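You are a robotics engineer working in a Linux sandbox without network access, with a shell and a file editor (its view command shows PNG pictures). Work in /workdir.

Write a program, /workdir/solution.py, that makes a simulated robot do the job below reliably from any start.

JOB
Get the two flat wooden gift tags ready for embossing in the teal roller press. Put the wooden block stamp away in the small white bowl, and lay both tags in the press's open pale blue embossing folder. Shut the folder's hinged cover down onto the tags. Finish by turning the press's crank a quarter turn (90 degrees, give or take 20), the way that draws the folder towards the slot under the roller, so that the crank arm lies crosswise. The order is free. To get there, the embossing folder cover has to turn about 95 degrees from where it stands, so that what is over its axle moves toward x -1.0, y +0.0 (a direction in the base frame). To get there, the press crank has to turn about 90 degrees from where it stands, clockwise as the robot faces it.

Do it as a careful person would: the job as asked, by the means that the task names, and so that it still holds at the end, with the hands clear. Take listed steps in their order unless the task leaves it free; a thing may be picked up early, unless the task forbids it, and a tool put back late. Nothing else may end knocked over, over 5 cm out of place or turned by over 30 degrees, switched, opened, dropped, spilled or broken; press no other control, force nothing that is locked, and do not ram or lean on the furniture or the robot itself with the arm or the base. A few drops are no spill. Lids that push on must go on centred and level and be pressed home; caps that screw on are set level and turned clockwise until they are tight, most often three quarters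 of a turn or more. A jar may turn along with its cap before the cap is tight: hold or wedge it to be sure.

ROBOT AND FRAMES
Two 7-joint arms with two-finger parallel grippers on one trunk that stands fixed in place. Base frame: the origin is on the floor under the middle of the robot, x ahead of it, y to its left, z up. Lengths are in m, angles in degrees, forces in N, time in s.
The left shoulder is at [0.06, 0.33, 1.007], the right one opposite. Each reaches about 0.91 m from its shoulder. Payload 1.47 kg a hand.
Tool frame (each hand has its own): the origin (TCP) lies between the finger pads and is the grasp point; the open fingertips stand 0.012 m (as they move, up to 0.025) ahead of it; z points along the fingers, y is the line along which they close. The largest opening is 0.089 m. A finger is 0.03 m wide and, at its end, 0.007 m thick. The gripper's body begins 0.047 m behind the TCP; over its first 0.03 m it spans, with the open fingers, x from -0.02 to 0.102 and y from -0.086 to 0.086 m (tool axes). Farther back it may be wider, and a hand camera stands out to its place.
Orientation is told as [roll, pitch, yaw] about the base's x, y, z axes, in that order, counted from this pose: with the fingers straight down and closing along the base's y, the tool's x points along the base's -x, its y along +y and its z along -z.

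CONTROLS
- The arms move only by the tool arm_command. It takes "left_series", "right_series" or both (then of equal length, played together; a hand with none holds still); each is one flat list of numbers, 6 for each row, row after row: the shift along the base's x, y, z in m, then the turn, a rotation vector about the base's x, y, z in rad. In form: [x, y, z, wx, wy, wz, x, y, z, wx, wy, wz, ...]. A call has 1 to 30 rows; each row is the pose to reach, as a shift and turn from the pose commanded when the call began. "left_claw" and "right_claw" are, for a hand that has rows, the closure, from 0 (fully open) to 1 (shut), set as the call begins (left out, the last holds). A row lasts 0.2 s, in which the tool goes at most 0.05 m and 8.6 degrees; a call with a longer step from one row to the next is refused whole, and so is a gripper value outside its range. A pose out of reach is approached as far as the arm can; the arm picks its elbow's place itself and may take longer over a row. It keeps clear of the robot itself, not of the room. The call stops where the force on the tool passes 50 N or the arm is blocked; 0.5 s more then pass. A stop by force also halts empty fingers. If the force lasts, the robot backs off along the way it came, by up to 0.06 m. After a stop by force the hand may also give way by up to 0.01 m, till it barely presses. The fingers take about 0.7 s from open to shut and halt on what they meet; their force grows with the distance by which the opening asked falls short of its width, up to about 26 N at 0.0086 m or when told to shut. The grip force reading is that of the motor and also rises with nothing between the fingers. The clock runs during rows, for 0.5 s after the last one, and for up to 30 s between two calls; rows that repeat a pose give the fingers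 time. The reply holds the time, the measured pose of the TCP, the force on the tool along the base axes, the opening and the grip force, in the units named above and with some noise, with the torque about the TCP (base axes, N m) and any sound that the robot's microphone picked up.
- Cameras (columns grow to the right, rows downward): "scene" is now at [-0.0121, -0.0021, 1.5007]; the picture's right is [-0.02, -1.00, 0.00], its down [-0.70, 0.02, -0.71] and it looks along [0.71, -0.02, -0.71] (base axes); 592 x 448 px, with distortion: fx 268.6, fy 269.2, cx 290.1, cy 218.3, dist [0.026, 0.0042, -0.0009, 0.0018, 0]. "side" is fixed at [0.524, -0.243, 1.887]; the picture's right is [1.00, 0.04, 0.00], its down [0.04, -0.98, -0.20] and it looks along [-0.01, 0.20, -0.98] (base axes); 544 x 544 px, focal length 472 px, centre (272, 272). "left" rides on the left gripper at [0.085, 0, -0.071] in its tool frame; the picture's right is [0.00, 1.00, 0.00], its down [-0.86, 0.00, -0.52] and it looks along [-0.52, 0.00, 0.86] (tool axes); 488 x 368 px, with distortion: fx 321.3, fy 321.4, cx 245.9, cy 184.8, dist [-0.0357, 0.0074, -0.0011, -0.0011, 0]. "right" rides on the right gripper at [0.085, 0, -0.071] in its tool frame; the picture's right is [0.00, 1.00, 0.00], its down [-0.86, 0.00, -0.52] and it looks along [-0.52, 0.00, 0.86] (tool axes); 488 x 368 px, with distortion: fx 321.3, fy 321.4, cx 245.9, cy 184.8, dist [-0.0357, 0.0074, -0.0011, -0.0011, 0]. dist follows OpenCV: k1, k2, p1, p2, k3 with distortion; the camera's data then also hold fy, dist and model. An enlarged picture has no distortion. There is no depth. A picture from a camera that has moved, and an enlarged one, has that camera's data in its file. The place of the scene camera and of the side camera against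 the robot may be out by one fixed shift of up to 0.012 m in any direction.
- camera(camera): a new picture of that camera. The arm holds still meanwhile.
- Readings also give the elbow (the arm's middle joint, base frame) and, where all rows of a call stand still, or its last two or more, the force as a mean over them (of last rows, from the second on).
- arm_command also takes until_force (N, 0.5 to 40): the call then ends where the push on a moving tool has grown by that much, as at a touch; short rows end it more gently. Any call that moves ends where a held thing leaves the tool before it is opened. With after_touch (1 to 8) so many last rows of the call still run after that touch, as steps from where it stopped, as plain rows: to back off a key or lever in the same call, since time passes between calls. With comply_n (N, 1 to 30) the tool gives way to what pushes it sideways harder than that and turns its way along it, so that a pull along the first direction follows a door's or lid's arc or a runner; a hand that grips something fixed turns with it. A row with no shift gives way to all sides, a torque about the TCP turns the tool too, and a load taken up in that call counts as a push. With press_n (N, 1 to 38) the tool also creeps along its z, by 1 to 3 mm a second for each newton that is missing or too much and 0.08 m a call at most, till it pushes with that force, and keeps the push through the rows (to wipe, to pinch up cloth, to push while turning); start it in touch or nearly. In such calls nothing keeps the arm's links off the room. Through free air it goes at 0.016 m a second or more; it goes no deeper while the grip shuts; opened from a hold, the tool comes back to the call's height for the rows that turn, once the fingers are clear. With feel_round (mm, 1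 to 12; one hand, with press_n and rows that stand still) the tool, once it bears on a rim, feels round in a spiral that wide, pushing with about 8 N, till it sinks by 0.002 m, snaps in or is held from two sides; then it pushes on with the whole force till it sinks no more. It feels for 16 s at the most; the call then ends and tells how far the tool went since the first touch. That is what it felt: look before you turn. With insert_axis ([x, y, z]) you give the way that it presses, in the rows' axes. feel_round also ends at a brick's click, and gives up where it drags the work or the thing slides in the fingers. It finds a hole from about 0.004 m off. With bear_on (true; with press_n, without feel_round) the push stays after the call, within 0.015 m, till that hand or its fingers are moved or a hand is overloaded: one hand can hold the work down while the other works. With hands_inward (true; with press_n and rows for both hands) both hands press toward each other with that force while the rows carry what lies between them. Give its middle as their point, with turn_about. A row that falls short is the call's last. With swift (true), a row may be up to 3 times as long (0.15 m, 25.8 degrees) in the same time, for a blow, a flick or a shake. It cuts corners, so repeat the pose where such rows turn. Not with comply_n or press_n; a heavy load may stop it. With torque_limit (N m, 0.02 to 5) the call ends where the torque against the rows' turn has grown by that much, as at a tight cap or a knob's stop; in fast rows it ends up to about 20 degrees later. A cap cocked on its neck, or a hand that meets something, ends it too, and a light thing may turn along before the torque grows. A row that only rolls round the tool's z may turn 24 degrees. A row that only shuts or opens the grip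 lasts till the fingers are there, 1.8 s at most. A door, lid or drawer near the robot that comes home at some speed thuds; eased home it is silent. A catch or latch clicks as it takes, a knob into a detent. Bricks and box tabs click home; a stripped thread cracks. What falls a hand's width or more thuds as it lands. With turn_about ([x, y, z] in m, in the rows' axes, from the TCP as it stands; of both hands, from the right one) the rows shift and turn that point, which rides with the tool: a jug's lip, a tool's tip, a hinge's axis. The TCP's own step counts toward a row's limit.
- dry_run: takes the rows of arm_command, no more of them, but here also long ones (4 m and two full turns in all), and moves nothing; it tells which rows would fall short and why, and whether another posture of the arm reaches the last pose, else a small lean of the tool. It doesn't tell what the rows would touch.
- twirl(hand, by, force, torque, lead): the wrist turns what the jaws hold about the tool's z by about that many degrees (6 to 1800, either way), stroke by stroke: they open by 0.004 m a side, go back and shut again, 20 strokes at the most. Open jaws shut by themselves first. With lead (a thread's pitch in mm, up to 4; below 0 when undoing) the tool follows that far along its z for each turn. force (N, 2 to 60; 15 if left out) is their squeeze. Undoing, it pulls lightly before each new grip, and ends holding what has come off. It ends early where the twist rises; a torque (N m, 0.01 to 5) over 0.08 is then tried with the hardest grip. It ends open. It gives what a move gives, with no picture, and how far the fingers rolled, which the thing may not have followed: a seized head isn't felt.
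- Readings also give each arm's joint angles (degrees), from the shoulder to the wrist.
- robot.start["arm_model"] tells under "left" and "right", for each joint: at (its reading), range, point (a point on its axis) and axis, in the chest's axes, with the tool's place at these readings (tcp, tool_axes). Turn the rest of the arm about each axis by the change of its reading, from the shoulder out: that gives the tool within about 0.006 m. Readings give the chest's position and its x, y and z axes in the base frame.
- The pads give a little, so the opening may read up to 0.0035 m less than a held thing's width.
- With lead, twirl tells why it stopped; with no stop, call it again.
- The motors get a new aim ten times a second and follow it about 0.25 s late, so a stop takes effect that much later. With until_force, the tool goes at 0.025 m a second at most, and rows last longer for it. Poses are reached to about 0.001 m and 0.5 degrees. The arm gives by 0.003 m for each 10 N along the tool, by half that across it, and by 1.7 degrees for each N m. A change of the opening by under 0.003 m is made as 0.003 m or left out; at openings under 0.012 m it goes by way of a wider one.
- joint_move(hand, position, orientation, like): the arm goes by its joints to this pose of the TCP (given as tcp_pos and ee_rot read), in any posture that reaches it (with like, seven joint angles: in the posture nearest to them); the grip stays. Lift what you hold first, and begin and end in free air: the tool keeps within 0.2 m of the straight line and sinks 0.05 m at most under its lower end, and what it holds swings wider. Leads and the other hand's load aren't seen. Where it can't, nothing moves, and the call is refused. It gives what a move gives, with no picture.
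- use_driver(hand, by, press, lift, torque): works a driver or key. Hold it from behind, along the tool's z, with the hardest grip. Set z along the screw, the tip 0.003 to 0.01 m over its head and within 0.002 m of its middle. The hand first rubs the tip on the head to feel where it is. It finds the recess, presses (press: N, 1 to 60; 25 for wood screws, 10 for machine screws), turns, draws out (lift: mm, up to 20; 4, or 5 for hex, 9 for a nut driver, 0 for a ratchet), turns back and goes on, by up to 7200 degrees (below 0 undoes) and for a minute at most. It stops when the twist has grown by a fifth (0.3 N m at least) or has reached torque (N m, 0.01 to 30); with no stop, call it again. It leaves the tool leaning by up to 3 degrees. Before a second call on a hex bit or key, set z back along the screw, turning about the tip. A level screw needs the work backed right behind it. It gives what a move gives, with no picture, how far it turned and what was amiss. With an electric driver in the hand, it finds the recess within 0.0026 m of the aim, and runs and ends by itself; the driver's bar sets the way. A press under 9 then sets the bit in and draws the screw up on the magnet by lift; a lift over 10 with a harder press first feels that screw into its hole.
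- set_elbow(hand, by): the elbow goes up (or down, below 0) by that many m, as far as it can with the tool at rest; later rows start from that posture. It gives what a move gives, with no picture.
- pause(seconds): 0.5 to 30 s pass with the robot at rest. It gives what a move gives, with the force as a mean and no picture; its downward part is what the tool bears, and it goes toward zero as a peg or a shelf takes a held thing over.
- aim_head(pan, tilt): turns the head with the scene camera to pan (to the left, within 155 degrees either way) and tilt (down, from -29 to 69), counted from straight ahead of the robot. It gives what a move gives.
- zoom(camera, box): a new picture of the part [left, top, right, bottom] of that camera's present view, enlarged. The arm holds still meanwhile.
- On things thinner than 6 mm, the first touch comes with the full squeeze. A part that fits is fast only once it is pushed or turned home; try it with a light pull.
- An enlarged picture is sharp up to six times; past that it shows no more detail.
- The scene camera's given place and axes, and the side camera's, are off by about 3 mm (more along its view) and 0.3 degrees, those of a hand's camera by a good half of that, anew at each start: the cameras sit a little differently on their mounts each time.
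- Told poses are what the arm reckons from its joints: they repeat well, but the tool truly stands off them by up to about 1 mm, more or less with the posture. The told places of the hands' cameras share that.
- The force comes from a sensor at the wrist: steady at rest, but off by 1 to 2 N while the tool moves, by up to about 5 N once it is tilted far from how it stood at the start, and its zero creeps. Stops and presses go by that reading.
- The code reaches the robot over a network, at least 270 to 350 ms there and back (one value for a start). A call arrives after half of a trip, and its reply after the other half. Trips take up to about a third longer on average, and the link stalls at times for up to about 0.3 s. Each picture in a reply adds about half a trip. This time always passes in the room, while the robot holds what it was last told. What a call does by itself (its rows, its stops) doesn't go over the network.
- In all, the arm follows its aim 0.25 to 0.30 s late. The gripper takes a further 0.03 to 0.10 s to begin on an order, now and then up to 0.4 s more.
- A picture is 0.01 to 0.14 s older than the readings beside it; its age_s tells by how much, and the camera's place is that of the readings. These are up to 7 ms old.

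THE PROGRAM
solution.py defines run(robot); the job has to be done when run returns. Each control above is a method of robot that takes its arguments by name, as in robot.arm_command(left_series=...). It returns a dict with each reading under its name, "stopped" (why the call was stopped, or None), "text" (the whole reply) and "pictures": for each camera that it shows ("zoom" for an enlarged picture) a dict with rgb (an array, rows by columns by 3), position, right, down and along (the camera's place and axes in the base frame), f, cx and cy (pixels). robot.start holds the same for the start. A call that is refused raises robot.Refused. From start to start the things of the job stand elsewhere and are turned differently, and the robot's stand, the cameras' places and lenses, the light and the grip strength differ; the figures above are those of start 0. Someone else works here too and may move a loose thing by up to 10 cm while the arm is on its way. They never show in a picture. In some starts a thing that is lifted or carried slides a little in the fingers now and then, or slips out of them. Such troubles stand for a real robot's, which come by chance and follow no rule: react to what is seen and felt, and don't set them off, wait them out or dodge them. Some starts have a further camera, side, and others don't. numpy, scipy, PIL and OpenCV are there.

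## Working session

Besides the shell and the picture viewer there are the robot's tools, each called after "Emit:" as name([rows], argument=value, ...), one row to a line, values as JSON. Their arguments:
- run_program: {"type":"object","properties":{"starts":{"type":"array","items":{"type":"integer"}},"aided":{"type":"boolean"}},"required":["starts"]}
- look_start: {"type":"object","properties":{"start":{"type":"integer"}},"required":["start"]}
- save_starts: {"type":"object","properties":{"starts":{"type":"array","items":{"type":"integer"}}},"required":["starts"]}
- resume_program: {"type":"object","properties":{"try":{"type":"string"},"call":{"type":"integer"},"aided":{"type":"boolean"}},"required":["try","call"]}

Start 0 reads:
clock: 0.0
left_tcp_pos: [0.368, 0.1343, 1.1615]
left_ee_rot: [0.0, 0.0, 0.0]
left_ft_force: [0.0, 0.0, 0.0]
left_wrist_torque: [0.0, 0.0, 0.0]
left_opening: 0.0887
left_grasp_force: 0.1
left_joint angles: [53.3, -20.0, -15.7, 103.9, -5.3, 95.3, -142.1]
left_elbow: [0.0401, 0.381, 1.3]
right_tcp_pos: [0.3649, -0.1414, 1.179]
right_ee_rot: [0.0, -0.1, 0.0]
right_ft_force: [0.0, 0.0, 0.0]
right_wrist_torque: [0.0, 0.0, 0.0]
right_opening: 0.0887
right_grasp_force: 0.2
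right_joint angles: [59.4, -20.8, -20.3, 100.9, -7.2, 98.5, -140.8]
right_elbow: [0.046, -0.389, 1.298]
chest position: [0.0, 0.0, 1.007]
chest axes: [[1.0, -0.0002, 0.0], [0.0002, 1.0, 0.0], [0.0, 0.0, 1.0]]
head pan, tilt: [-1.3, 44.8]
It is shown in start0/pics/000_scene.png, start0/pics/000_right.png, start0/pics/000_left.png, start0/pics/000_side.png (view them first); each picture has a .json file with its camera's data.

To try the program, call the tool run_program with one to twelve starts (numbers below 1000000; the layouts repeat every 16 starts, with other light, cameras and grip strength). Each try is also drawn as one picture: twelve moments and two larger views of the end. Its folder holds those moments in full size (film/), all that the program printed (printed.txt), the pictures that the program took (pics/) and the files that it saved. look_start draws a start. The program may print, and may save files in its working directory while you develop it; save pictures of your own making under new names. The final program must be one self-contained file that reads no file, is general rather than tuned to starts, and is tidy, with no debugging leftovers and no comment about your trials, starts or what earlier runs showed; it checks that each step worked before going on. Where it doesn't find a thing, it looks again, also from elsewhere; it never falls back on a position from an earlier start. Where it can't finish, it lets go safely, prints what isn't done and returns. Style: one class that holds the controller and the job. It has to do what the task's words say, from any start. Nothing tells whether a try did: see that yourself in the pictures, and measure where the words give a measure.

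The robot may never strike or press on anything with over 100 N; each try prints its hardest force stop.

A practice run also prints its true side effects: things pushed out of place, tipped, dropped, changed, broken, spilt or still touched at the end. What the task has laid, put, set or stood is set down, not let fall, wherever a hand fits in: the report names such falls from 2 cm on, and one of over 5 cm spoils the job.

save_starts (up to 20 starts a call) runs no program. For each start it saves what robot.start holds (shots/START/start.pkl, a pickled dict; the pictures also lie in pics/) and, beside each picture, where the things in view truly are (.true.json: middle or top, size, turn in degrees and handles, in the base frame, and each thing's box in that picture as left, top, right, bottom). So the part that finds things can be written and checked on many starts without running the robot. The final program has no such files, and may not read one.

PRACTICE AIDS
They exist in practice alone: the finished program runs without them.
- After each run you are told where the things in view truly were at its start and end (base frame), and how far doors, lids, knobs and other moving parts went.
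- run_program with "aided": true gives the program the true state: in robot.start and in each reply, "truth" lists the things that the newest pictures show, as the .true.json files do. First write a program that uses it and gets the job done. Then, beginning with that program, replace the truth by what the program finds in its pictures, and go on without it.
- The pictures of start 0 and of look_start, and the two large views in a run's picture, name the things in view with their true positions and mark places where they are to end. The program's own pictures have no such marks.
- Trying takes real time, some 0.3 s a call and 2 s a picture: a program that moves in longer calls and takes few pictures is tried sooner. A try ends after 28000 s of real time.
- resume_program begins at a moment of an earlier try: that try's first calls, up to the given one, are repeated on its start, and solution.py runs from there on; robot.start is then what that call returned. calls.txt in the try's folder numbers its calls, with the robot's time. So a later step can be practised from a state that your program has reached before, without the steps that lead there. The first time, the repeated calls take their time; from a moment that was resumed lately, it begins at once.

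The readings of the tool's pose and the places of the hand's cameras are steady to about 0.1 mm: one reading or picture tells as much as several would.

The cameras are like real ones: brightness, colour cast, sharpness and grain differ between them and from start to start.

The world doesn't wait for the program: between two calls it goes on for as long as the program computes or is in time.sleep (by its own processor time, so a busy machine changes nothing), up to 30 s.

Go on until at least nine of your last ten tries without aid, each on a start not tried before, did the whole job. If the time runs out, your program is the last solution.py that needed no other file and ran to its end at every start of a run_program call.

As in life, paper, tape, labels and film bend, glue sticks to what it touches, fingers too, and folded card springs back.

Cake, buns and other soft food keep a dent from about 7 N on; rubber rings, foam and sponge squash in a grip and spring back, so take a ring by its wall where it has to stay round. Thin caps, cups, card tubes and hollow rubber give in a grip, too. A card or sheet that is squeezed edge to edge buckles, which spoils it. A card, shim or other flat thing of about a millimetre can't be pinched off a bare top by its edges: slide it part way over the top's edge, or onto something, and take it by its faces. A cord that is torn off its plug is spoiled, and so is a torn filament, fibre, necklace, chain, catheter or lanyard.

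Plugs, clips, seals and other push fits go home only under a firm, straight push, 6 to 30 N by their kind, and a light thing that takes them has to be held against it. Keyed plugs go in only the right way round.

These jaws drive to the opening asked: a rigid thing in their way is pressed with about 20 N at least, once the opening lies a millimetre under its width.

```bash
cd /workdir; ls -laR . | head -50; cat start0/pics/*.json; nproc; free -g; python3 -c "import cv2,scipy,numpy;print(cv2.__version__,scipy.__version__,numpy.__version__)"
```

```text
.:
total 16
drwxr-xr-x  4 agent agent 4096 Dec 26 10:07 .
drwxr-xr-x 22 root  root  4096 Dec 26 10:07 ..
drwxr-xr-x  2 agent agent 4096 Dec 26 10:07 pics
drwxr-xr-x  3 agent agent 4096 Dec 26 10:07 start0

./pics:
total 8
drwxr-xr-x 2 agent agent 4096 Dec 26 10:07 .
drwxr-xr-x 4 agent agent 4096 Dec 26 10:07 ..

./start0:
total 12
drwxr-xr-x 3 agent agent 4096 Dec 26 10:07 .
drwxr-xr-x 4 agent agent 4096 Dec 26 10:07 ..
drwxr-xr-x 2 agent agent 4096 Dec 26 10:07 pics

./start0/pics:
total 1400
drwxr-xr-x 2 agent agent   4096 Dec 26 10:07 .
drwxr-xr-x 3 agent agent   4096 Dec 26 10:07 ..
-rw-r--r-- 1 agent agent    276 Jan  1  1970 000_left.json
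-rw-r--r-- 1 agent agent 246643 Jan  1  1970 000_left.png
-rw-r--r-- 1 agent agent    276 Jan  1  1970 000_right.json
-rw-r--r-- 1 agent agent 283933 Jan  1  1970 000_right.png
-rw-r--r-- 1 agent agent    276 Jan  1  1970 000_scene.json
-rw-r--r-- 1 agent agent 402158 Jan  1  1970 000_scene.png
-rw-r--r-- 1 agent agent    195 Jan  1  1970 000_side.json
-rw-r--r-- 1 agent agent 464412 Jan  1  1970 000_side.png
{"position": [0.2834, 0.1337, 1.232], "right": [0.0003, 1.0, -0.0002], "down": [0.8553, -0.0001, 0.5181], "along": [0.5181, -0.0004, -0.8553], "f": 321.3, "cx": 245.9, "cy": 184.8, "fy": 321.4, "dist": [-0.0357, 0.0074, -0.0011, -0.0011, 0], "model": "radial", "age_s": 0.021}{"position": [0.2799, -0.1419, 1.2494], "right": [0.0001, 1.0, 0.0005], "down": [0.8547, -0.0004, 0.5191], "along": [0.5191, 0.0004, -0.8547], "f": 321.3, "cx": 245.9, "cy": 184.8, "fy": 321.4, "dist": [-0.0357, 0.0074, -0.0011, -0.0011, 0], "model": "radial", "age_s": 0.047}{"position": [-0.0121, -0.0021, 1.5007], "right": [-0.0237, -0.9997, 0.0], "down": [-0.705, 0.0167, -0.709], "along": [0.7088, -0.0168, -0.7052], "f": 268.6, "cx": 290.1, "cy": 218.3, "fy": 269.2, "dist": [0.026, 0.0042, -0.0009, 0.0018, 0], "model": "radial", "age_s": 0.031}{"position": [0.524, -0.243, 1.887], "right": [0.9993, 0.0376, 0.0], "down": [0.0369, -0.9784, -0.2033], "along": [-0.0077, 0.2031, -0.9791], "f": 471.6, "cx": 272.0, "cy": 272.0, "age_s": 0.064}2
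               total        used        free      shared  buff/cache   available
Mem:               3           0           3           0           0           3
Swap:              0           0           0
4.12.0 1.16.1 2.3.5
```

View /workdir/start0/pics/000_scene.png

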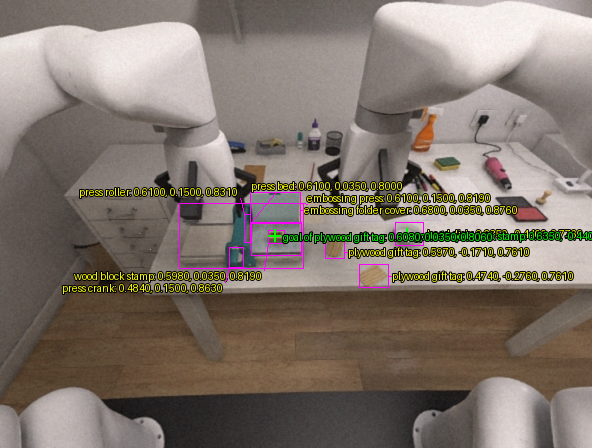

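View /workdir/start0/pics/000_right.png

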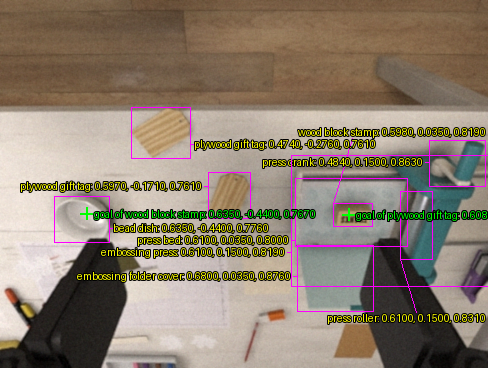

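View /workdir/start0/pics/000_left.png

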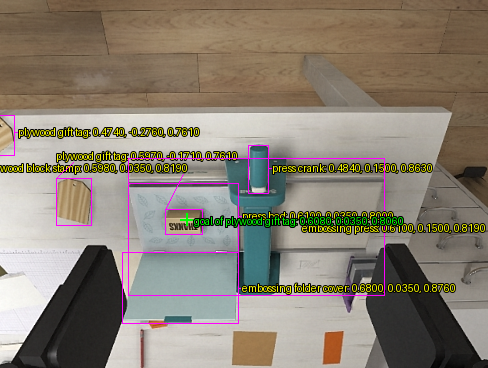

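View /workdir/start0/pics/000_side.png

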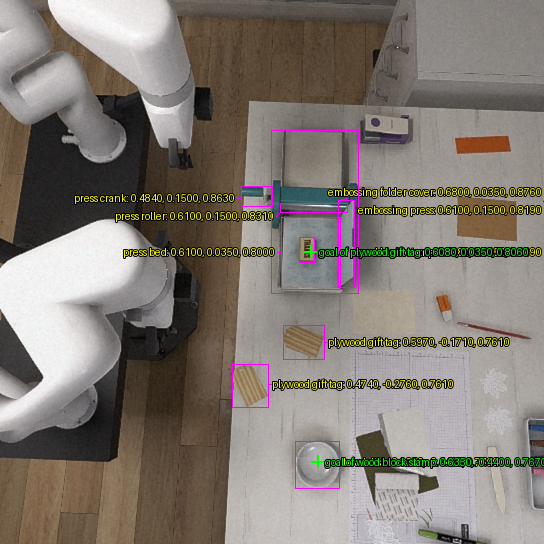

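Emit:
save_starts(starts=[0,1,2,3,4,5,6,7,8,9,10,11,12,13,14,15])

```text
shots/0: start.pkl, pics/000_scene.true.json, pics/000_right.true.json, pics/000_left.true.json, pics/000_side.true.json
shots/1: start.pkl, pics/000_scene.true.json, pics/000_right.true.json, pics/000_left.true.json, pics/000_side.true.json
shots/2: start.pkl, pics/000_scene.true.json, pics/000_right.true.json, pics/000_left.true.json, pics/000_side.true.json
shots/3: start.pkl, pics/000_scene.true.json, pics/000_right.true.json, pics/000_left.true.json, pics/000_side.true.json
shots/4: start.pkl, pics/000_scene.true.json, pics/000_right.true.json, pics/000_left.true.json, pics/000_side.true.json
shots/5: start.pkl, pics/000_scene.true.json, pics/000_right.true.json, pics/000_left.true.json, pics/000_side.true.json
shots/6: start.pkl, pics/000_scene.true.json, pics/000_right.true.json, pics/000_left.true.json, pics/000_side.true.json
shots/7: start.pkl, pics/000_scene.true.json, pics/000_right.true.json, pics/000_left.true.json, pics/000_side.true.json
shots/8: start.pkl, pics/000_scene.true.json, pics/000_right.true.json, pics/000_left.true.json, pics/000_side.true.json
shots/9: start.pkl, pics/000_scene.true.json, pics/000_right.true.json, pics/000_left.true.json, pics/000_side.true.json
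shots/10: start.pkl, pics/000_scene.true.json, pics/000_right.true.json, pics/000_left.true.json, pics/000_side.true.json
shots/11: start.pkl, pics/000_scene.true.json, pics/000_right.true.json, pics/000_left.true.json, pics/000_side.true.json
shots/12: start.pkl, pics/000_scene.true.json, pics/000_right.true.json, pics/000_left.true.json, pics/000_side.true.json
shots/13: start.pkl, pics/000_scene.true.json, pics/000_right.true.json, pics/000_left.true.json, pics/000_side.true.json
shots/14: start.pkl, pics/000_scene.true.json, pics/000_right.true.json, pics/000_left.true.json, pics/000_side.true.json
shots/15: start.pkl, pics/000_scene.true.json, pics/000_right.true.json, pics/000_left.true.json, pics/000_side.true.json
```

```bash
cd /workdir; ls shots/*/pics | head -40; cat shots/0/pics/000_scene.true.json; echo; python3 -c "
import pickle
d=pickle.load(open('shots/0/start.pkl','rb'))
for k,v in d.items():
    if k=='pictures':
        for c,p in v.items(): print(c,{a:(b.shape if hasattr(b,'shape') else b) for a,b in p.items()})
    else: print(k,repr(v))
"
```

```text
shots/0/pics:
000_left.json
000_left.png
000_left.true.json
000_right.json
000_right.png
000_right.true.json
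000_scene.json
000_scene.png
000_scene.true.json
000_side.json
000_side.png
000_side.true.json

shots/1/pics:
000_left.json
000_left.png
000_left.true.json
000_right.json
000_right.png
000_right.true.json
000_scene.json
000_scene.png
000_scene.true.json
000_side.json
000_side.png
000_side.true.json

shots/10/pics:
000_left.json
000_left.png
000_left.true.json
000_right.json
000_right.png
000_right.true.json
000_scene.json
000_scene.png
000_scene.true.json
000_side.json
000_side.png
{"time_s": 0.0, "things": [{"name": "wood block stamp", "centre": [0.598, 0.035, 0.819], "size": [0.054, 0.032, 0.027], "yaw": -90.0, "tilt": 0, "foot_top_z": [0.806, 0.833], "box": [268, 230, 284, 243]}, {"name": "bead dish", "centre": [0.635, -0.44, 0.776], "size": [0.096, 0.094, 0.033], "yaw": 100.0, "tilt": 0, "foot_top_z": [0.76, 0.793], "box": [395, 222, 423, 245]}, {"name": "plywood gift tag", "centre": [0.474, -0.276, 0.761], "size": [0.09, 0.056, 0.003], "yaw": 121.0, "tilt": 0, "foot_top_z": [0.76, 0.763], "box": [359, 264, 388, 287]}, {"name": "embossing folder", "top": [0.608, 0.035, 0.806], "size": [0.166, 0.124], "yaw": -90.0}, {"name": "plywood gift tag", "centre": [0.597, -0.171, 0.761], "size": [0.09, 0.056, 0.003], "yaw": 161.0, "tilt": 0, "foot_top_z": [0.76, 0.763], "box": [325, 236, 344, 258]}, {"name": "embossing folder cover", "centre": [0.68, 0.035, 0.876], "handles": [[0.686, 0.035, 0.938]], "moves": "turns", "axis": [0.0, 1.0, 0.0], "pivot": [0.674, 0.15, 0.808], "now": 95.0, "shut_open": [0.0, 99.0], "box": [250, 192, 300, 223]}, {"name": "press crank", "centre": [0.484, 0.15, 0.863], "handles": [[0.465, 0.15, 0.881]], "moves": "turns", "axis": [1.0, 0.0, 0.0], "pivot": [0.51, 0.15, 0.831], "now": 0.0, "shut_open": [0.0, 360.0], "box": [229, 247, 243, 267]}, {"name":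 "press roller", "centre": [0.61, 0.15, 0.831], "moves": "turns", "axis": [1.0, 0.0, 0.0], "pivot": [0.61, 0.15, 0.831], "now": 0.0, "shut_open": [0.0, 360.0], "box": [244, 214, 250, 242]}, {"name": "embossing press", "centre": [0.61, 0.15, 0.819], "size": [0.41, 0.194, 0.118], "yaw": -90.0, "tilt": 0, "foot_top_z": [0.76, 0.878], "box": [179, 203, 303, 268]}, {"name": "press bed", "centre": [0.61, 0.035, 0.8], "moves": "slides", "axis": [0.0, 1.0, 0.0], "now": 0.0, "shut_open": [0.0, 0.23], "box": [251, 222, 301, 255]}]}
stopped None
text 'clock: 0.0\nleft_tcp_pos: [0.368, 0.1343, 1.1615]\nleft_ee_rot: [0.0, 0.0, 0.0]\nleft_ft_force: [0.0, 0.0, 0.0]\nleft_wrist_torque: [0.0, 0.0, 0.0]\nleft_opening: 0.0887\nleft_grasp_force: 0.1\nleft_joint angles: [53.3, -20.0, -15.7, 103.9, -5.3, 95.3, -142.1]\nleft_elbow: [0.0401, 0.381, 1.3]\nright_tcp_pos: [0.3649, -0.1414, 1.179]\nright_ee_rot: [0.0, -0.1, 0.0]\nright_ft_force: [0.0, 0.0, 0.0]\nright_wrist_torque: [0.0, 0.0, 0.0]\nright_opening: 0.0887\nright_grasp_force: 0.2\nright_joint angles: [59.4, -20.8, -20.3, 100.9, -7.2, 98.5, -140.8]\nright_elbow: [0.046, -0.389, 1.298]\nchest position: [0.0, 0.0, 1.007]\nchest axes: [[1.0, -0.0002, 0.0], [0.0002, 1.0, 0.0], [0.0, 0.0, 1.0]]\nhead pan, tilt: [-1.3, 44.8]'
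clock 0.0
left_tcp_pos [0.368, 0.1343, 1.1615]
left_ee_rot [0.0, 0.0, 0.0]
left_ft_force [0.0, 0.0, 0.0]
left_wrist_torque [0.0, 0.0, 0.0]
left_opening 0.0887
left_grasp_force 0.1
left_joint angles [53.3, -20.0, -15.7, 103.9, -5.3, 95.3, -142.1]
left_elbow [0.0401, 0.381, 1.3]
right_tcp_pos [0.3649, -0.1414, 1.179]
right_ee_rot [0.0, -0.1, 0.0]
right_ft_force [0.0, 0.0, 0.0]
right_wrist_torque [0.0, 0.0, 0.0]
right_opening 0.0887
right_grasp_force 0.2
right_joint angles [59.4, -20.8, -20.3, 100.9, -7.2, 98.5, -140.8]
right_elbow [0.046, -0.389, 1.298]
chest position [0.0, 0.0, 1.007]
chest axes [[1.0, -0.0002, 0.0], [0.0002, 1.0, 0.0], [0.0, 0.0, 1.0]]
head pan, tilt [-1.3, 44.8]
scene {'position': (3,), 'right': (3,), 'down': (3,), 'along': (3,), 'f': 268.6, 'cx': 290.1, 'cy': 218.3, 'fy': 269.2, 'dist': (5,), 'model': 'radial', 'age_s': 0.031, 'rgb': (448, 592, 3)}
right {'position': (3,), 'right': (3,), 'down': (3,), 'along': (3,), 'f': 321.3, 'cx': 245.9, 'cy': 184.8, 'fy': 321.4, 'dist': (5,), 'model': 'radial', 'age_s': 0.047, 'rgb': (368, 488, 3)}
left {'position': (3,), 'right': (3,), 'down': (3,), 'along': (3,), 'f': 321.3, 'cx': 245.9, 'cy': 184.8, 'fy': 321.4, 'dist': (5,), 'model': 'radial', 'age_s': 0.021, 'rgb': (368, 488, 3)}
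side {'position': (3,), 'right': (3,), 'down': (3,), 'along': (3,), 'f': 471.6, 'cx': 272.0, 'cy': 272.0, 'age_s': 0.064, 'rgb': (544, 544, 3)}
arm_model {'left': {'at': [53.25, -19.98, -15.75, 103.93, -5.34, 95.29, -142.09], 'range': [[-175.0, 175.0], [-116.0, 118.0], [-175.0, 175.0], [-3.0, 181.0], [-175.0, 175.0], [-95.0, 178.0], [-175.0, 175.0]], 'point': [[0.06, 0.33, 0.0], [0.06, 0.33, 0.0], [0.0001, 0.4102, 0.2754], [0.0399, 0.3807, 0.2926], [0.3077, 0.1812, 0.4013], [0.3077, 0.1812, 0.4013], [0.3678, 0.1345, 0.3043]], 'axis': [[0.0, 0.0, -1.0], [0.8013, 0.5983, 0.0], [0.2044, -0.2738, -0.9398], [0.6186, 0.7802, -0.0927], [-0.7855, 0.6118, -0.0929], [0.6145, 0.7889, 0.0], [-0.0005, 0.0004, 1.0]], 'slides': [False, False, False, False, False, False, False], 'tcp': [0.3678, 0.1344, 0.1545], 'tool_axes': [[-1.0, 0.0001, -0.0005], [0.0001, 1.0, -0.0004], [0.0005, -0.0004, -1.0]]}, 'right': {'at': [59.36, -20.75, -20.27, 100.91, -7.18, 98.49, -140.77], 'range': [[-175.0, 175.0], [-116.0, 118.0], [-175.0, 175.0], [-3.0, 181.0], [-175.0, 175.0], [-95.0, 178.0], [-175.0, 175.0]], 'point': [[0.06, -0.33, 0.0], [0.06, -0.33, 0.0], [0.0071, -0.4193, 0.274], [0.0462, -0.389, 0.2914], [0.3057, -0.1895, 0.4187], [0.3057, -0.1895, 0.4187], [0.3647, -0.1414, 0.3218]], 'axis': [[0.0, 0.0, 1.0], [-0.8604, 0.5097, 0.0], [-0.1806, -0.3049, 0.9351], [-0.642, 0.7568, 0.1227], [0.7658, 0.6254, 0.1494], [-0.6324, 0.7746, -0.0009], [0.002, 0.0005, -1.0]], 'slides': [False, False, False, False, False, False, False], 'tcp': [0.365, -0.1413, 0.172], 'tool_axes': [[-1.0, -0.0001, -0.002], [-0.0001, 1.0, 0.0005], [0.002, 0.0005, -1.0]]}}
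```

```bash
cd /workdir; cat > tab.py <<'E'
import json,glob,pickle,sys
for s in range(16):
    d=pickle.load(open(f'shots/{s}/start.pkl','rb'))
    T={}
    for f in sorted(glob.glob(f'shots/{s}/pics/*.true.json')):
        for t in json.load(open(f))['things']:
            t.pop('box',None)
            T[json.dumps(t)]=t
    print('=====',s,list(d['pictures']),d['left_tcp_pos'],d['left_ee_rot'],d['right_tcp_pos'],d['right_ee_rot'],d['head pan, tilt'],d['chest position'])
    for t in sorted(T.values(),key=lambda t:t['name']):
        print('  ',t['name'],{k:v for k,v in t.items() if k not in('name','moves','tilt')})
E
python3 tab.py
```

```text
===== 0 ['scene', 'right', 'left', 'side'] [0.368, 0.1343, 1.1615] [0.0, 0.0, 0.0] [0.3649, -0.1414, 1.179] [0.0, -0.1, 0.0] [-1.3, 44.8] [0.0, 0.0, 1.007]
   bead dish {'centre': [0.635, -0.44, 0.776], 'size': [0.096, 0.094, 0.033], 'yaw': 100.0, 'foot_top_z': [0.76, 0.793]}
   embossing folder {'top': [0.608, 0.035, 0.806], 'size': [0.166, 0.124], 'yaw': -90.0}
   embossing folder cover {'centre': [0.68, 0.035, 0.876], 'handles': [[0.686, 0.035, 0.938]], 'axis': [0.0, 1.0, 0.0], 'pivot': [0.674, 0.15, 0.808], 'now': 95.0, 'shut_open': [0.0, 99.0]}
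   embossing press {'centre': [0.61, 0.15, 0.819], 'size': [0.41, 0.194, 0.118], 'yaw': -90.0, 'foot_top_z': [0.76, 0.878]}
   plywood gift tag {'centre': [0.474, -0.276, 0.761], 'size': [0.09, 0.056, 0.003], 'yaw': 121.0, 'foot_top_z': [0.76, 0.763]}
   plywood gift tag {'centre': [0.597, -0.171, 0.761], 'size': [0.09, 0.056, 0.003], 'yaw': 161.0, 'foot_top_z': [0.76, 0.763]}
   press bed {'centre': [0.61, 0.035, 0.8], 'axis': [0.0, 1.0, 0.0], 'now': 0.0, 'shut_open': [0.0, 0.23]}
   press crank {'centre': [0.484, 0.15, 0.863], 'handles': [[0.465, 0.15, 0.881]], 'axis': [1.0, 0.0, 0.0], 'pivot': [0.51, 0.15, 0.831], 'now': 0.0, 'shut_open': [0.0, 360.0]}
   press roller {'centre': [0.61, 0.15, 0.831], 'axis': [1.0, 0.0, 0.0], 'pivot': [0.61, 0.15, 0.831], 'now': 0.0, 'shut_open': [0.0, 360.0]}
   wood block stamp {'centre': [0.598, 0.035, 0.819], 'size': [0.054, 0.032, 0.027], 'yaw': -90.0, 'foot_top_z': [0.806, 0.833]}
===== 1 ['scene', 'right', 'left', 'side'] [0.3642, 0.1449, 1.1908] [0.0, 0.0, 0.0] [0.3555, -0.1642, 1.2318] [0.0, 0.1, -0.1] [-17.4, 53.9] [0.0001, 0.0, 1.0071]
   bead dish {'centre': [0.636, -0.498, 0.776], 'size': [0.096, 0.094, 0.033], 'yaw': -31.0, 'foot_top_z': [0.76, 0.793]}
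   embossing folder {'top': [0.708, -0.015, 0.806], 'size': [0.166, 0.124], 'yaw': -90.0}
   embossing folder cover {'centre': [0.78, -0.015, 0.876], 'handles': [[0.786, -0.015, 0.938]], 'axis': [0.0, 1.0, 0.0], 'pivot': [0.774, 0.1, 0.808], 'now': 95.0, 'shut_open': [0.0, 99.0]}
   plywood gift tag {'centre': [0.73, -0.19, 0.761], 'size': [0.09, 0.056, 0.003], 'yaw': 0.0, 'foot_top_z': [0.76, 0.763]}
   plywood gift tag {'centre': [0.604, -0.349, 0.761], 'size': [0.09, 0.056, 0.003], 'yaw': 83.0, 'foot_top_z': [0.76, 0.763]}
   press crank {'centre': [0.584, 0.1, 0.863], 'handles': [[0.565, 0.1, 0.881]], 'axis': [1.0, 0.0, 0.0], 'pivot': [0.61, 0.1, 0.831], 'now': 0.0, 'shut_open': [0.0, 360.0]}
   wood block stamp {'centre': [0.698, -0.015, 0.819], 'size': [0.054, 0.032, 0.027], 'yaw': -90.0, 'foot_top_z': [0.806, 0.833]}
===== 2 ['scene', 'right', 'left', 'side'] [0.3652, 0.1423, 1.2165] [0.0, 0.0, 0.0] [0.3393, -0.1957, 1.1797] [0.0, 0.0, 0.0] [5.3, 32.8] [0.0002, -0.0001, 1.0071]
   bead dish {'centre': [0.678, -0.361, 0.776], 'size': [0.096, 0.094, 0.033], 'yaw': -6.0, 'foot_top_z': [0.76, 0.793]}
   embossing folder {'top': [0.708, -0.015, 0.806], 'size': [0.166, 0.124], 'yaw': -90.0}
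   embossing folder cover {'centre': [0.78, -0.015, 0.876], 'handles': [[0.786, -0.015, 0.938]], 'axis': [0.0, 1.0, 0.0], 'pivot': [0.774, 0.1, 0.808], 'now': 95.0, 'shut_open': [0.0, 99.0]}
   plywood gift tag {'centre': [0.754, -0.22, 0.761], 'size': [0.09, 0.056, 0.003], 'yaw': 98.0, 'foot_top_z': [0.76, 0.763]}
   plywood gift tag {'centre': [0.677, -0.177, 0.761], 'size': [0.09, 0.056, 0.003], 'yaw': -110.0, 'foot_top_z': [0.76, 0.763]}
   press crank {'centre': [0.584, 0.1, 0.863], 'handles': [[0.565, 0.1, 0.881]], 'axis': [1.0, 0.0, 0.0], 'pivot': [0.61, 0.1, 0.831], 'now': 0.0, 'shut_open': [0.0, 360.0]}
   wood block stamp {'centre': [0.698, -0.015, 0.819], 'size': [0.054, 0.032, 0.027], 'yaw': -90.0, 'foot_top_z': [0.806, 0.833]}
===== 3 ['scene', 'right', 'left', 'side'] [0.338, 0.1977, 1.1798] [0.0, 0.0, 0.0] [0.372, -0.123, 1.2233] [0.0, 0.0, 0.0] [1.9, 50.2] [0.0001, -0.0001, 1.0069]
   bead dish {'centre': [0.552, -0.365, 0.776], 'size': [0.096, 0.094, 0.033], 'yaw': -154.0, 'foot_top_z': [0.76, 0.793]}
   embossing folder {'top': [0.658, 0.085, 0.806], 'size': [0.166, 0.124], 'yaw': -90.0}
   embossing folder cover {'centre': [0.73, 0.085, 0.876], 'handles': [[0.736, 0.085, 0.938]], 'axis': [0.0, 1.0, 0.0], 'pivot': [0.724, 0.2, 0.808], 'now': 95.0, 'shut_open': [0.0, 99.0]}
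   plywood gift tag {'centre': [0.68, -0.09, 0.761], 'size': [0.09, 0.056, 0.003], 'yaw': 0.0, 'foot_top_z': [0.76, 0.763]}
   plywood gift tag {'centre': [0.587, -0.071, 0.761], 'size': [0.09, 0.056, 0.003], 'yaw': -65.0, 'foot_top_z': [0.76, 0.763]}
   press crank {'centre': [0.534, 0.2, 0.863], 'handles': [[0.515, 0.2, 0.881]], 'axis': [1.0, 0.0, 0.0], 'pivot': [0.56, 0.2, 0.831], 'now': 0.0, 'shut_open': [0.0, 360.0]}
   wood block stamp {'centre': [0.648, 0.085, 0.819], 'size': [0.054, 0.032, 0.027], 'yaw': -90.0, 'foot_top_z': [0.806, 0.833]}
===== 4 ['scene', 'right', 'left', 'side'] [0.3792, 0.0978, 1.2266] [0.0, 0.0, 0.0] [0.329, -0.2119, 1.1812] [0.0, 0.0, 0.0] [-11.2, 51.8] [0.0, 0.0002, 1.0071]
   bead dish {'centre': [0.591, -0.384, 0.776], 'size': [0.096, 0.094, 0.033], 'yaw': 151.0, 'foot_top_z': [0.76, 0.793]}
   embossing folder {'top': [0.658, -0.015, 0.806], 'size': [0.166, 0.124], 'yaw': -90.0}
   embossing folder cover {'centre': [0.73, -0.015, 0.876], 'handles': [[0.736, -0.015, 0.938]], 'axis': [0.0, 1.0, 0.0], 'pivot': [0.724, 0.1, 0.808], 'now': 95.0, 'shut_open': [0.0, 99.0]}
   plywood gift tag {'centre': [0.701, -0.188, 0.761], 'size': [0.09, 0.056, 0.003], 'yaw': -98.0, 'foot_top_z': [0.76, 0.763]}
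   plywood gift tag {'centre': [0.538, -0.181, 0.761], 'size': [0.09, 0.056, 0.003], 'yaw': -163.0, 'foot_top_z': [0.76, 0.763]}
   press crank {'centre': [0.534, 0.1, 0.863], 'handles': [[0.515, 0.1, 0.881]], 'axis': [1.0, 0.0, 0.0], 'pivot': [0.56, 0.1, 0.831], 'now': 0.0, 'shut_open': [0.0, 360.0]}
   wood block stamp {'centre': [0.648, -0.015, 0.819], 'size': [0.054, 0.032, 0.027], 'yaw': -90.0, 'foot_top_z': [0.806, 0.833]}
===== 5 ['scene', 'right', 'left', 'side'] [0.3598, 0.1544, 1.1556] [0.0, 0.0, 0.0] [0.3427, -0.1894, 1.1291] [0.0, 0.0, 0.0] [-9.0, 55.3] [0.0, -0.0001, 1.0069]
   bead dish {'centre': [0.622, -0.457, 0.776], 'size': [0.096, 0.094, 0.033], 'yaw': -34.0, 'foot_top_z': [0.76, 0.793]}
   embossing folder {'top': [0.658, 0.035, 0.806], 'size': [0.166, 0.124], 'yaw': -90.0}
   embossing folder cover {'centre': [0.73, 0.035, 0.876], 'handles': [[0.736, 0.035, 0.938]], 'axis': [0.0, 1.0, 0.0], 'pivot': [0.724, 0.15, 0.808], 'now': 95.0, 'shut_open': [0.0, 99.0]}
   plywood gift tag {'centre': [0.666, -0.127, 0.761], 'size': [0.09, 0.056, 0.003], 'yaw': -84.0, 'foot_top_z': [0.76, 0.763]}
   plywood gift tag {'centre': [0.576, -0.186, 0.761], 'size': [0.09, 0.056, 0.003], 'yaw': 98.0, 'foot_top_z': [0.76, 0.763]}
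   press crank {'centre': [0.534, 0.15, 0.863], 'handles': [[0.515, 0.15, 0.881]], 'axis': [1.0, 0.0, 0.0], 'pivot': [0.56, 0.15, 0.831], 'now': 0.0, 'shut_open': [0.0, 360.0]}
   press roller {'centre': [0.66, 0.15, 0.831], 'axis': [1.0, 0.0, 0.0], 'pivot': [0.66, 0.15, 0.831], 'now': 0.0, 'shut_open': [0.0, 360.0]}
   wood block stamp {'centre': [0.648, 0.035, 0.819], 'size': [0.054, 0.032, 0.027], 'yaw': -90.0, 'foot_top_z': [0.806, 0.833]}
===== 6 ['scene', 'right', 'left', 'side'] [0.353, 0.1689, 1.1736] [0.1, 0.1, -0.1] [0.3709, -0.1248, 1.1769] [0.0, 0.0, 0.0] [-0.1, 39.3] [0.0001, -0.0, 1.0072]
   bead dish {'centre': [0.641, -0.341, 0.776], 'size': [0.096, 0.094, 0.033], 'yaw': 177.0, 'foot_top_z': [0.76, 0.793]}
   embossing folder {'top': [0.658, 0.035, 0.806], 'size': [0.166, 0.124], 'yaw': -90.0}
   embossing folder cover {'centre': [0.73, 0.035, 0.876], 'handles': [[0.736, 0.035, 0.938]], 'axis': [0.0, 1.0, 0.0], 'pivot': [0.724, 0.15, 0.808], 'now': 95.0, 'shut_open': [0.0, 99.0]}
   plywood gift tag {'centre': [0.698, -0.134, 0.761], 'size': [0.09, 0.056, 0.003], 'yaw': -119.0, 'foot_top_z': [0.76, 0.763]}
   plywood gift tag {'centre': [0.589, -0.194, 0.761], 'size': [0.09, 0.056, 0.003], 'yaw': 76.0, 'foot_top_z': [0.76, 0.763]}
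   press crank {'centre': [0.534, 0.15, 0.863], 'handles': [[0.515, 0.15, 0.881]], 'axis': [1.0, 0.0, 0.0], 'pivot': [0.56, 0.15, 0.831], 'now': 0.0, 'shut_open': [0.0, 360.0]}
   wood block stamp {'centre': [0.648, 0.035, 0.819], 'size': [0.054, 0.032, 0.027], 'yaw': -90.0, 'foot_top_z': [0.806, 0.833]}
===== 7 ['scene', 'right', 'left', 'side'] [0.3667, 0.138, 1.1905] [0.0, 0.1, 0.1] [0.3386, -0.1957, 1.2134] [0.1, 0.0, 0.0] [-17.3, 50.2] [-0.0, 0.0, 1.0069]
   bead dish {'centre': [0.606, -0.356, 0.776], 'size': [0.096, 0.094, 0.033], 'yaw': 151.0, 'foot_top_z': [0.76, 0.793]}
   embossing folder {'top': [0.658, -0.015, 0.806], 'size': [0.166, 0.124], 'yaw': -90.0}
   embossing folder cover {'centre': [0.73, -0.015, 0.876], 'handles': [[0.736, -0.015, 0.938]], 'axis': [0.0, 1.0, 0.0], 'pivot': [0.724, 0.1, 0.808], 'now': 95.0, 'shut_open': [0.0, 99.0]}
   plywood gift tag {'centre': [0.717, -0.185, 0.761], 'size': [0.09, 0.056, 0.003], 'yaw': -4.0, 'foot_top_z': [0.76, 0.763]}
   plywood gift tag {'centre': [0.559, -0.176, 0.761], 'size': [0.09, 0.056, 0.003], 'yaw': 88.0, 'foot_top_z': [0.76, 0.763]}
   press crank {'centre': [0.534, 0.1, 0.863], 'handles': [[0.515, 0.1, 0.881]], 'axis': [1.0, 0.0, 0.0], 'pivot': [0.56, 0.1, 0.831], 'now': 0.0, 'shut_open': [0.0, 360.0]}
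   wood block stamp {'centre': [0.648, -0.015, 0.819], 'size': [0.054, 0.032, 0.027], 'yaw': -90.0, 'foot_top_z': [0.806, 0.833]}
===== 8 ['scene', 'right', 'left', 'side'] [0.3814, 0.0897, 1.2043] [0.0, 0.1, 0.0] [0.3436, -0.1875, 1.1461] [0.0, 0.0, 0.0] [-11.0, 42.5] [0.0002, 0.0001, 1.0071]
   bead dish {'centre': [0.597, -0.489, 0.776], 'size': [0.096, 0.094, 0.033], 'yaw': -95.0, 'foot_top_z': [0.76, 0.793]}
   embossing folder {'top': [0.658, -0.015, 0.806], 'size': [0.166, 0.124], 'yaw': -90.0}
   embossing folder cover {'centre': [0.73, -0.015, 0.876], 'handles': [[0.736, -0.015, 0.938]], 'axis': [0.0, 1.0, 0.0], 'pivot': [0.724, 0.1, 0.808], 'now': 95.0, 'shut_open': [0.0, 99.0]}
   plywood gift tag {'centre': [0.63, -0.221, 0.761], 'size': [0.09, 0.056, 0.003], 'yaw': -83.0, 'foot_top_z': [0.76, 0.763]}
   plywood gift tag {'centre': [0.546, -0.208, 0.761], 'size': [0.09, 0.056, 0.003], 'yaw': -129.0, 'foot_top_z': [0.76, 0.763]}
   press crank {'centre': [0.534, 0.1, 0.863], 'handles': [[0.515, 0.1, 0.881]], 'axis': [1.0, 0.0, 0.0], 'pivot': [0.56, 0.1, 0.831], 'now': 0.0, 'shut_open': [0.0, 360.0]}
   wood block stamp {'centre': [0.648, -0.015, 0.819], 'size': [0.054, 0.032, 0.027], 'yaw': -90.0, 'foot_top_z': [0.806, 0.833]}
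===== 9 ['scene', 'right', 'left', 'side'] [0.357, 0.1612, 1.2237] [-0.1, 0.0, 0.0] [0.3567, -0.1612, 1.1365] [0.0, 0.0, 0.0] [-14.7, 49.4] [-0.0, -0.0, 1.0069]
   bead dish {'centre': [0.655, -0.485, 0.776], 'size': [0.096, 0.094, 0.033], 'yaw': -70.0, 'foot_top_z': [0.76, 0.793]}
   embossing folder {'top': [0.658, 0.035, 0.806], 'size': [0.166, 0.124], 'yaw': -90.0}
   embossing folder cover {'centre': [0.73, 0.035, 0.876], 'handles': [[0.736, 0.035, 0.938]], 'axis': [0.0, 1.0, 0.0], 'pivot': [0.724, 0.15, 0.808], 'now': 95.0, 'shut_open': [0.0, 99.0]}
   plywood gift tag {'centre': [0.626, -0.144, 0.761], 'size': [0.09, 0.056, 0.003], 'yaw': -136.0, 'foot_top_z': [0.76, 0.763]}
   plywood gift tag {'centre': [0.577, -0.282, 0.761], 'size': [0.09, 0.056, 0.003], 'yaw': -106.0, 'foot_top_z': [0.76, 0.763]}
   press crank {'centre': [0.534, 0.15, 0.863], 'handles': [[0.515, 0.15, 0.881]], 'axis': [1.0, 0.0, 0.0], 'pivot': [0.56, 0.15, 0.831], 'now': 0.0, 'shut_open': [0.0, 360.0]}
   wood block stamp {'centre': [0.648, 0.035, 0.819], 'size': [0.054, 0.032, 0.027], 'yaw': -90.0, 'foot_top_z': [0.806, 0.833]}
===== 10 ['scene', 'right', 'left', 'side'] [0.3814, 0.0881, 1.1549] [0.0, 0.0, -0.1] [0.3311, -0.2092, 1.1844] [0.1, 0.0, -0.1] [-14.6, 54.2] [0.0001, -0.0001, 1.0071]
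   bead dish {'centre': [0.643, -0.498, 0.776], 'size': [0.096, 0.094, 0.033], 'yaw': -157.0, 'foot_top_z': [0.76, 0.793]}
   embossing folder {'top': [0.608, -0.015, 0.806], 'size': [0.166, 0.124], 'yaw': -90.0}
   embossing folder cover {'centre': [0.68, -0.015, 0.876], 'handles': [[0.686, -0.015, 0.938]], 'axis': [0.0, 1.0, 0.0], 'pivot': [0.674, 0.1, 0.808], 'now': 95.0, 'shut_open': [0.0, 99.0]}
   embossing press {'centre': [0.61, 0.1, 0.819], 'size': [0.41, 0.194, 0.118], 'yaw': -90.0, 'foot_top_z': [0.76, 0.878]}
   plywood gift tag {'centre': [0.525, -0.228, 0.761], 'size': [0.09, 0.056, 0.003], 'yaw': 57.0, 'foot_top_z': [0.76, 0.763]}
   plywood gift tag {'centre': [0.56, -0.333, 0.761], 'size': [0.09, 0.056, 0.003], 'yaw': 176.0, 'foot_top_z': [0.76, 0.763]}
   press bed {'centre': [0.61, -0.015, 0.8], 'axis': [0.0, 1.0, 0.0], 'now': 0.0, 'shut_open': [0.0, 0.23]}
   press crank {'centre': [0.484, 0.1, 0.863], 'handles': [[0.465, 0.1, 0.881]], 'axis': [1.0, 0.0, 0.0], 'pivot': [0.51, 0.1, 0.831], 'now': 0.0, 'shut_open': [0.0, 360.0]}
   press roller {'centre': [0.61, 0.1, 0.831], 'axis': [1.0, 0.0, 0.0], 'pivot': [0.61, 0.1, 0.831], 'now': 0.0, 'shut_open': [0.0, 360.0]}
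   wood block stamp {'centre': [0.598, -0.015, 0.819], 'size': [0.054, 0.032, 0.027], 'yaw': -90.0, 'foot_top_z': [0.806, 0.833]}
===== 11 ['scene', 'right', 'left', 'side'] [0.3773, 0.1064, 1.2055] [0.0, -0.1, 0.0] [0.3436, -0.1882, 1.1809] [0.1, 0.0, 0.0] [-7.8, 35.6] [-0.0001, 0.0, 1.0069]
   bead dish {'centre': [0.6, -0.456, 0.776], 'size': [0.096, 0.094, 0.033], 'yaw': -96.0, 'foot_top_z': [0.76, 0.793]}
   embossing folder {'top': [0.658, -0.015, 0.806], 'size': [0.166, 0.124], 'yaw': -90.0}
   embossing folder cover {'centre': [0.73, -0.015, 0.876], 'handles': [[0.736, -0.015, 0.938]], 'axis': [0.0, 1.0, 0.0], 'pivot': [0.724, 0.1, 0.808], 'now': 95.0, 'shut_open': [0.0, 99.0]}
   plywood gift tag {'centre': [0.68, -0.19, 0.761], 'size': [0.09, 0.056, 0.003], 'yaw': 0.0, 'foot_top_z': [0.76, 0.763]}
   plywood gift tag {'centre': [0.573, -0.167, 0.761], 'size': [0.09, 0.056, 0.003], 'yaw': 161.0, 'foot_top_z': [0.76, 0.763]}
   press crank {'centre': [0.534, 0.1, 0.863], 'handles': [[0.515, 0.1, 0.881]], 'axis': [1.0, 0.0, 0.0], 'pivot': [0.56, 0.1, 0.831], 'now': 0.0, 'shut_open': [0.0, 360.0]}
   wood block stamp {'centre': [0.648, -0.015, 0.819], 'size': [0.054, 0.032, 0.027], 'yaw': -90.0, 'foot_top_z': [0.806, 0.833]}
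===== 12 ['scene', 'right', 'left', 'side'] [0.3681, 0.1324, 1.2198] [0.1, -0.1, 0.0] [0.344, -0.1868, 1.1846] [0.0, 0.0, -0.1] [2.8, 51.0] [-0.0001, 0.0001, 1.0072]
   bead dish {'centre': [0.64, -0.376, 0.776], 'size': [0.096, 0.094, 0.033], 'yaw': 120.0, 'foot_top_z': [0.76, 0.793]}
   embossing folder {'top': [0.608, 0.035, 0.806], 'size': [0.166, 0.124], 'yaw': -90.0}
   embossing folder cover {'centre': [0.68, 0.035, 0.876], 'handles': [[0.686, 0.035, 0.938]], 'axis': [0.0, 1.0, 0.0], 'pivot': [0.674, 0.15, 0.808], 'now': 95.0, 'shut_open': [0.0, 99.0]}
   plywood gift tag {'centre': [0.643, -0.155, 0.761], 'size': [0.09, 0.056, 0.003], 'yaw': -140.0, 'foot_top_z': [0.76, 0.763]}
   plywood gift tag {'centre': [0.483, -0.207, 0.761], 'size': [0.09, 0.056, 0.003], 'yaw': 95.0, 'foot_top_z': [0.76, 0.763]}
   press crank {'centre': [0.484, 0.15, 0.863], 'handles': [[0.465, 0.15, 0.881]], 'axis': [1.0, 0.0, 0.0], 'pivot': [0.51, 0.15, 0.831], 'now': 0.0, 'shut_open': [0.0, 360.0]}
   wood block stamp {'centre': [0.598, 0.035, 0.819], 'size': [0.054, 0.032, 0.027], 'yaw': -90.0, 'foot_top_z': [0.806, 0.833]}
===== 13 ['scene', 'right', 'left', 'side'] [0.3747, 0.1131, 1.1678] [0.0, -0.1, 0.0] [0.3481, -0.1793, 1.1416] [0.0, 0.0, 0.1] [-8.5, 39.7] [0.0001, 0.0001, 1.0072]
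   bead dish {'centre': [0.562, -0.467, 0.776], 'size': [0.096, 0.094, 0.033], 'yaw': -28.0, 'foot_top_z': [0.76, 0.793]}
   embossing folder {'top': [0.658, 0.035, 0.806], 'size': [0.166, 0.124], 'yaw': -90.0}
   embossing folder cover {'centre': [0.73, 0.035, 0.876], 'handles': [[0.736, 0.035, 0.938]], 'axis': [0.0, 1.0, 0.0], 'pivot': [0.724, 0.15, 0.808], 'now': 95.0, 'shut_open': [0.0, 99.0]}
   plywood gift tag {'centre': [0.692, -0.117, 0.761], 'size': [0.09, 0.056, 0.003], 'yaw': 148.0, 'foot_top_z': [0.76, 0.763]}
   plywood gift tag {'centre': [0.585, -0.142, 0.761], 'size': [0.09, 0.056, 0.003], 'yaw': 18.0, 'foot_top_z': [0.76, 0.763]}
   press crank {'centre': [0.534, 0.15, 0.863], 'handles': [[0.515, 0.15, 0.881]], 'axis': [1.0, 0.0, 0.0], 'pivot': [0.56, 0.15, 0.831], 'now': 0.0, 'shut_open': [0.0, 360.0]}
   press roller {'centre': [0.66, 0.15, 0.831], 'axis': [1.0, 0.0, 0.0], 'pivot': [0.66, 0.15, 0.831], 'now': 0.0, 'shut_open': [0.0, 360.0]}
   wood block stamp {'centre': [0.648, 0.035, 0.819], 'size': [0.054, 0.032, 0.027], 'yaw': -90.0, 'foot_top_z': [0.806, 0.833]}
===== 14 ['scene', 'right', 'left', 'side'] [0.3406, 0.1948, 1.2239] [-0.1, 0.1, 0.1] [0.3681, -0.1359, 1.2067] [-0.1, 0.1, -0.1] [11.1, 48.8] [0.0001, -0.0, 1.0069]
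   bead dish {'centre': [0.534, -0.266, 0.776], 'size': [0.096, 0.094, 0.033], 'yaw': 127.0, 'foot_top_z': [0.76, 0.793]}
   embossing folder {'top': [0.608, 0.085, 0.806], 'size': [0.166, 0.124], 'yaw': -90.0}
   embossing folder cover {'centre': [0.68, 0.085, 0.876], 'handles': [[0.686, 0.085, 0.938]], 'axis': [0.0, 1.0, 0.0], 'pivot': [0.674, 0.2, 0.808], 'now': 95.0, 'shut_open': [0.0, 99.0]}
   plywood gift tag {'centre': [0.613, -0.073, 0.761], 'size': [0.09, 0.056, 0.003], 'yaw': -55.0, 'foot_top_z': [0.76, 0.763]}
   plywood gift tag {'centre': [0.498, -0.132, 0.761], 'size': [0.09, 0.056, 0.003], 'yaw': 71.0, 'foot_top_z': [0.76, 0.763]}
   press crank {'centre': [0.484, 0.2, 0.863], 'handles': [[0.465, 0.2, 0.881]], 'axis': [1.0, 0.0, 0.0], 'pivot': [0.51, 0.2, 0.831], 'now': 0.0, 'shut_open': [0.0, 360.0]}
   wood block stamp {'centre': [0.598, 0.085, 0.819], 'size': [0.054, 0.032, 0.027], 'yaw': -90.0, 'foot_top_z': [0.806, 0.833]}
===== 15 ['scene', 'right', 'left', 'side'] [0.3565, 0.1625, 1.2202] [0.0, 0.0, 0.0] [0.3443, -0.1863, 1.1398] [0.0, -0.1, 0.2] [-7.1, 36.5] [0.0, -0.0, 1.0071]
   bead dish {'centre': [0.517, -0.46, 0.776], 'size': [0.096, 0.094, 0.033], 'yaw': 59.0, 'foot_top_z': [0.76, 0.793]}
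   embossing folder {'top': [0.608, 0.035, 0.806], 'size': [0.166, 0.124], 'yaw': -90.0}
   embossing folder cover {'centre': [0.68, 0.035, 0.876], 'handles': [[0.686, 0.035, 0.938]], 'axis': [0.0, 1.0, 0.0], 'pivot': [0.674, 0.15, 0.808], 'now': 95.0, 'shut_open': [0.0, 99.0]}
   plywood gift tag {'centre': [0.614, -0.131, 0.761], 'size': [0.09, 0.056, 0.003], 'yaw': -74.0, 'foot_top_z': [0.76, 0.763]}
   plywood gift tag {'centre': [0.577, -0.249, 0.761], 'size': [0.09, 0.056, 0.003], 'yaw': -167.0, 'foot_top_z': [0.76, 0.763]}
   press crank {'centre': [0.484, 0.15, 0.863], 'handles': [[0.465, 0.15, 0.881]], 'axis': [1.0, 0.0, 0.0], 'pivot': [0.51, 0.15, 0.831], 'now': 0.0, 'shut_open': [0.0, 360.0]}
   wood block stamp {'centre': [0.598, 0.035, 0.819], 'size': [0.054, 0.032, 0.027], 'yaw': -90.0, 'foot_top_z': [0.806, 0.833]}
```

```bash
cd /workdir; python3 -c "
import pickle,numpy as np,cv2
for cam,w in (('scene',4),('left',4),('right',4)):
    ims=[]
    for s in range(16):
        d=pickle.load(open(f'shots/{s}/start.pkl','rb'))
        im=d['pictures'][cam]['rgb'][:,:,::-1].copy()
        im=cv2.resize(im,(488,368))
        cv2.putText(im,str(s),(5,25),0,0.8,(0,0,255),2)
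        ims.append(im)
    cv2.imwrite(f'pics/all_{cam}.png',np.vstack([np.hstack(ims[i:i+4]) for i in range(0,16,4)]))
"
```

```text
(no output)
```

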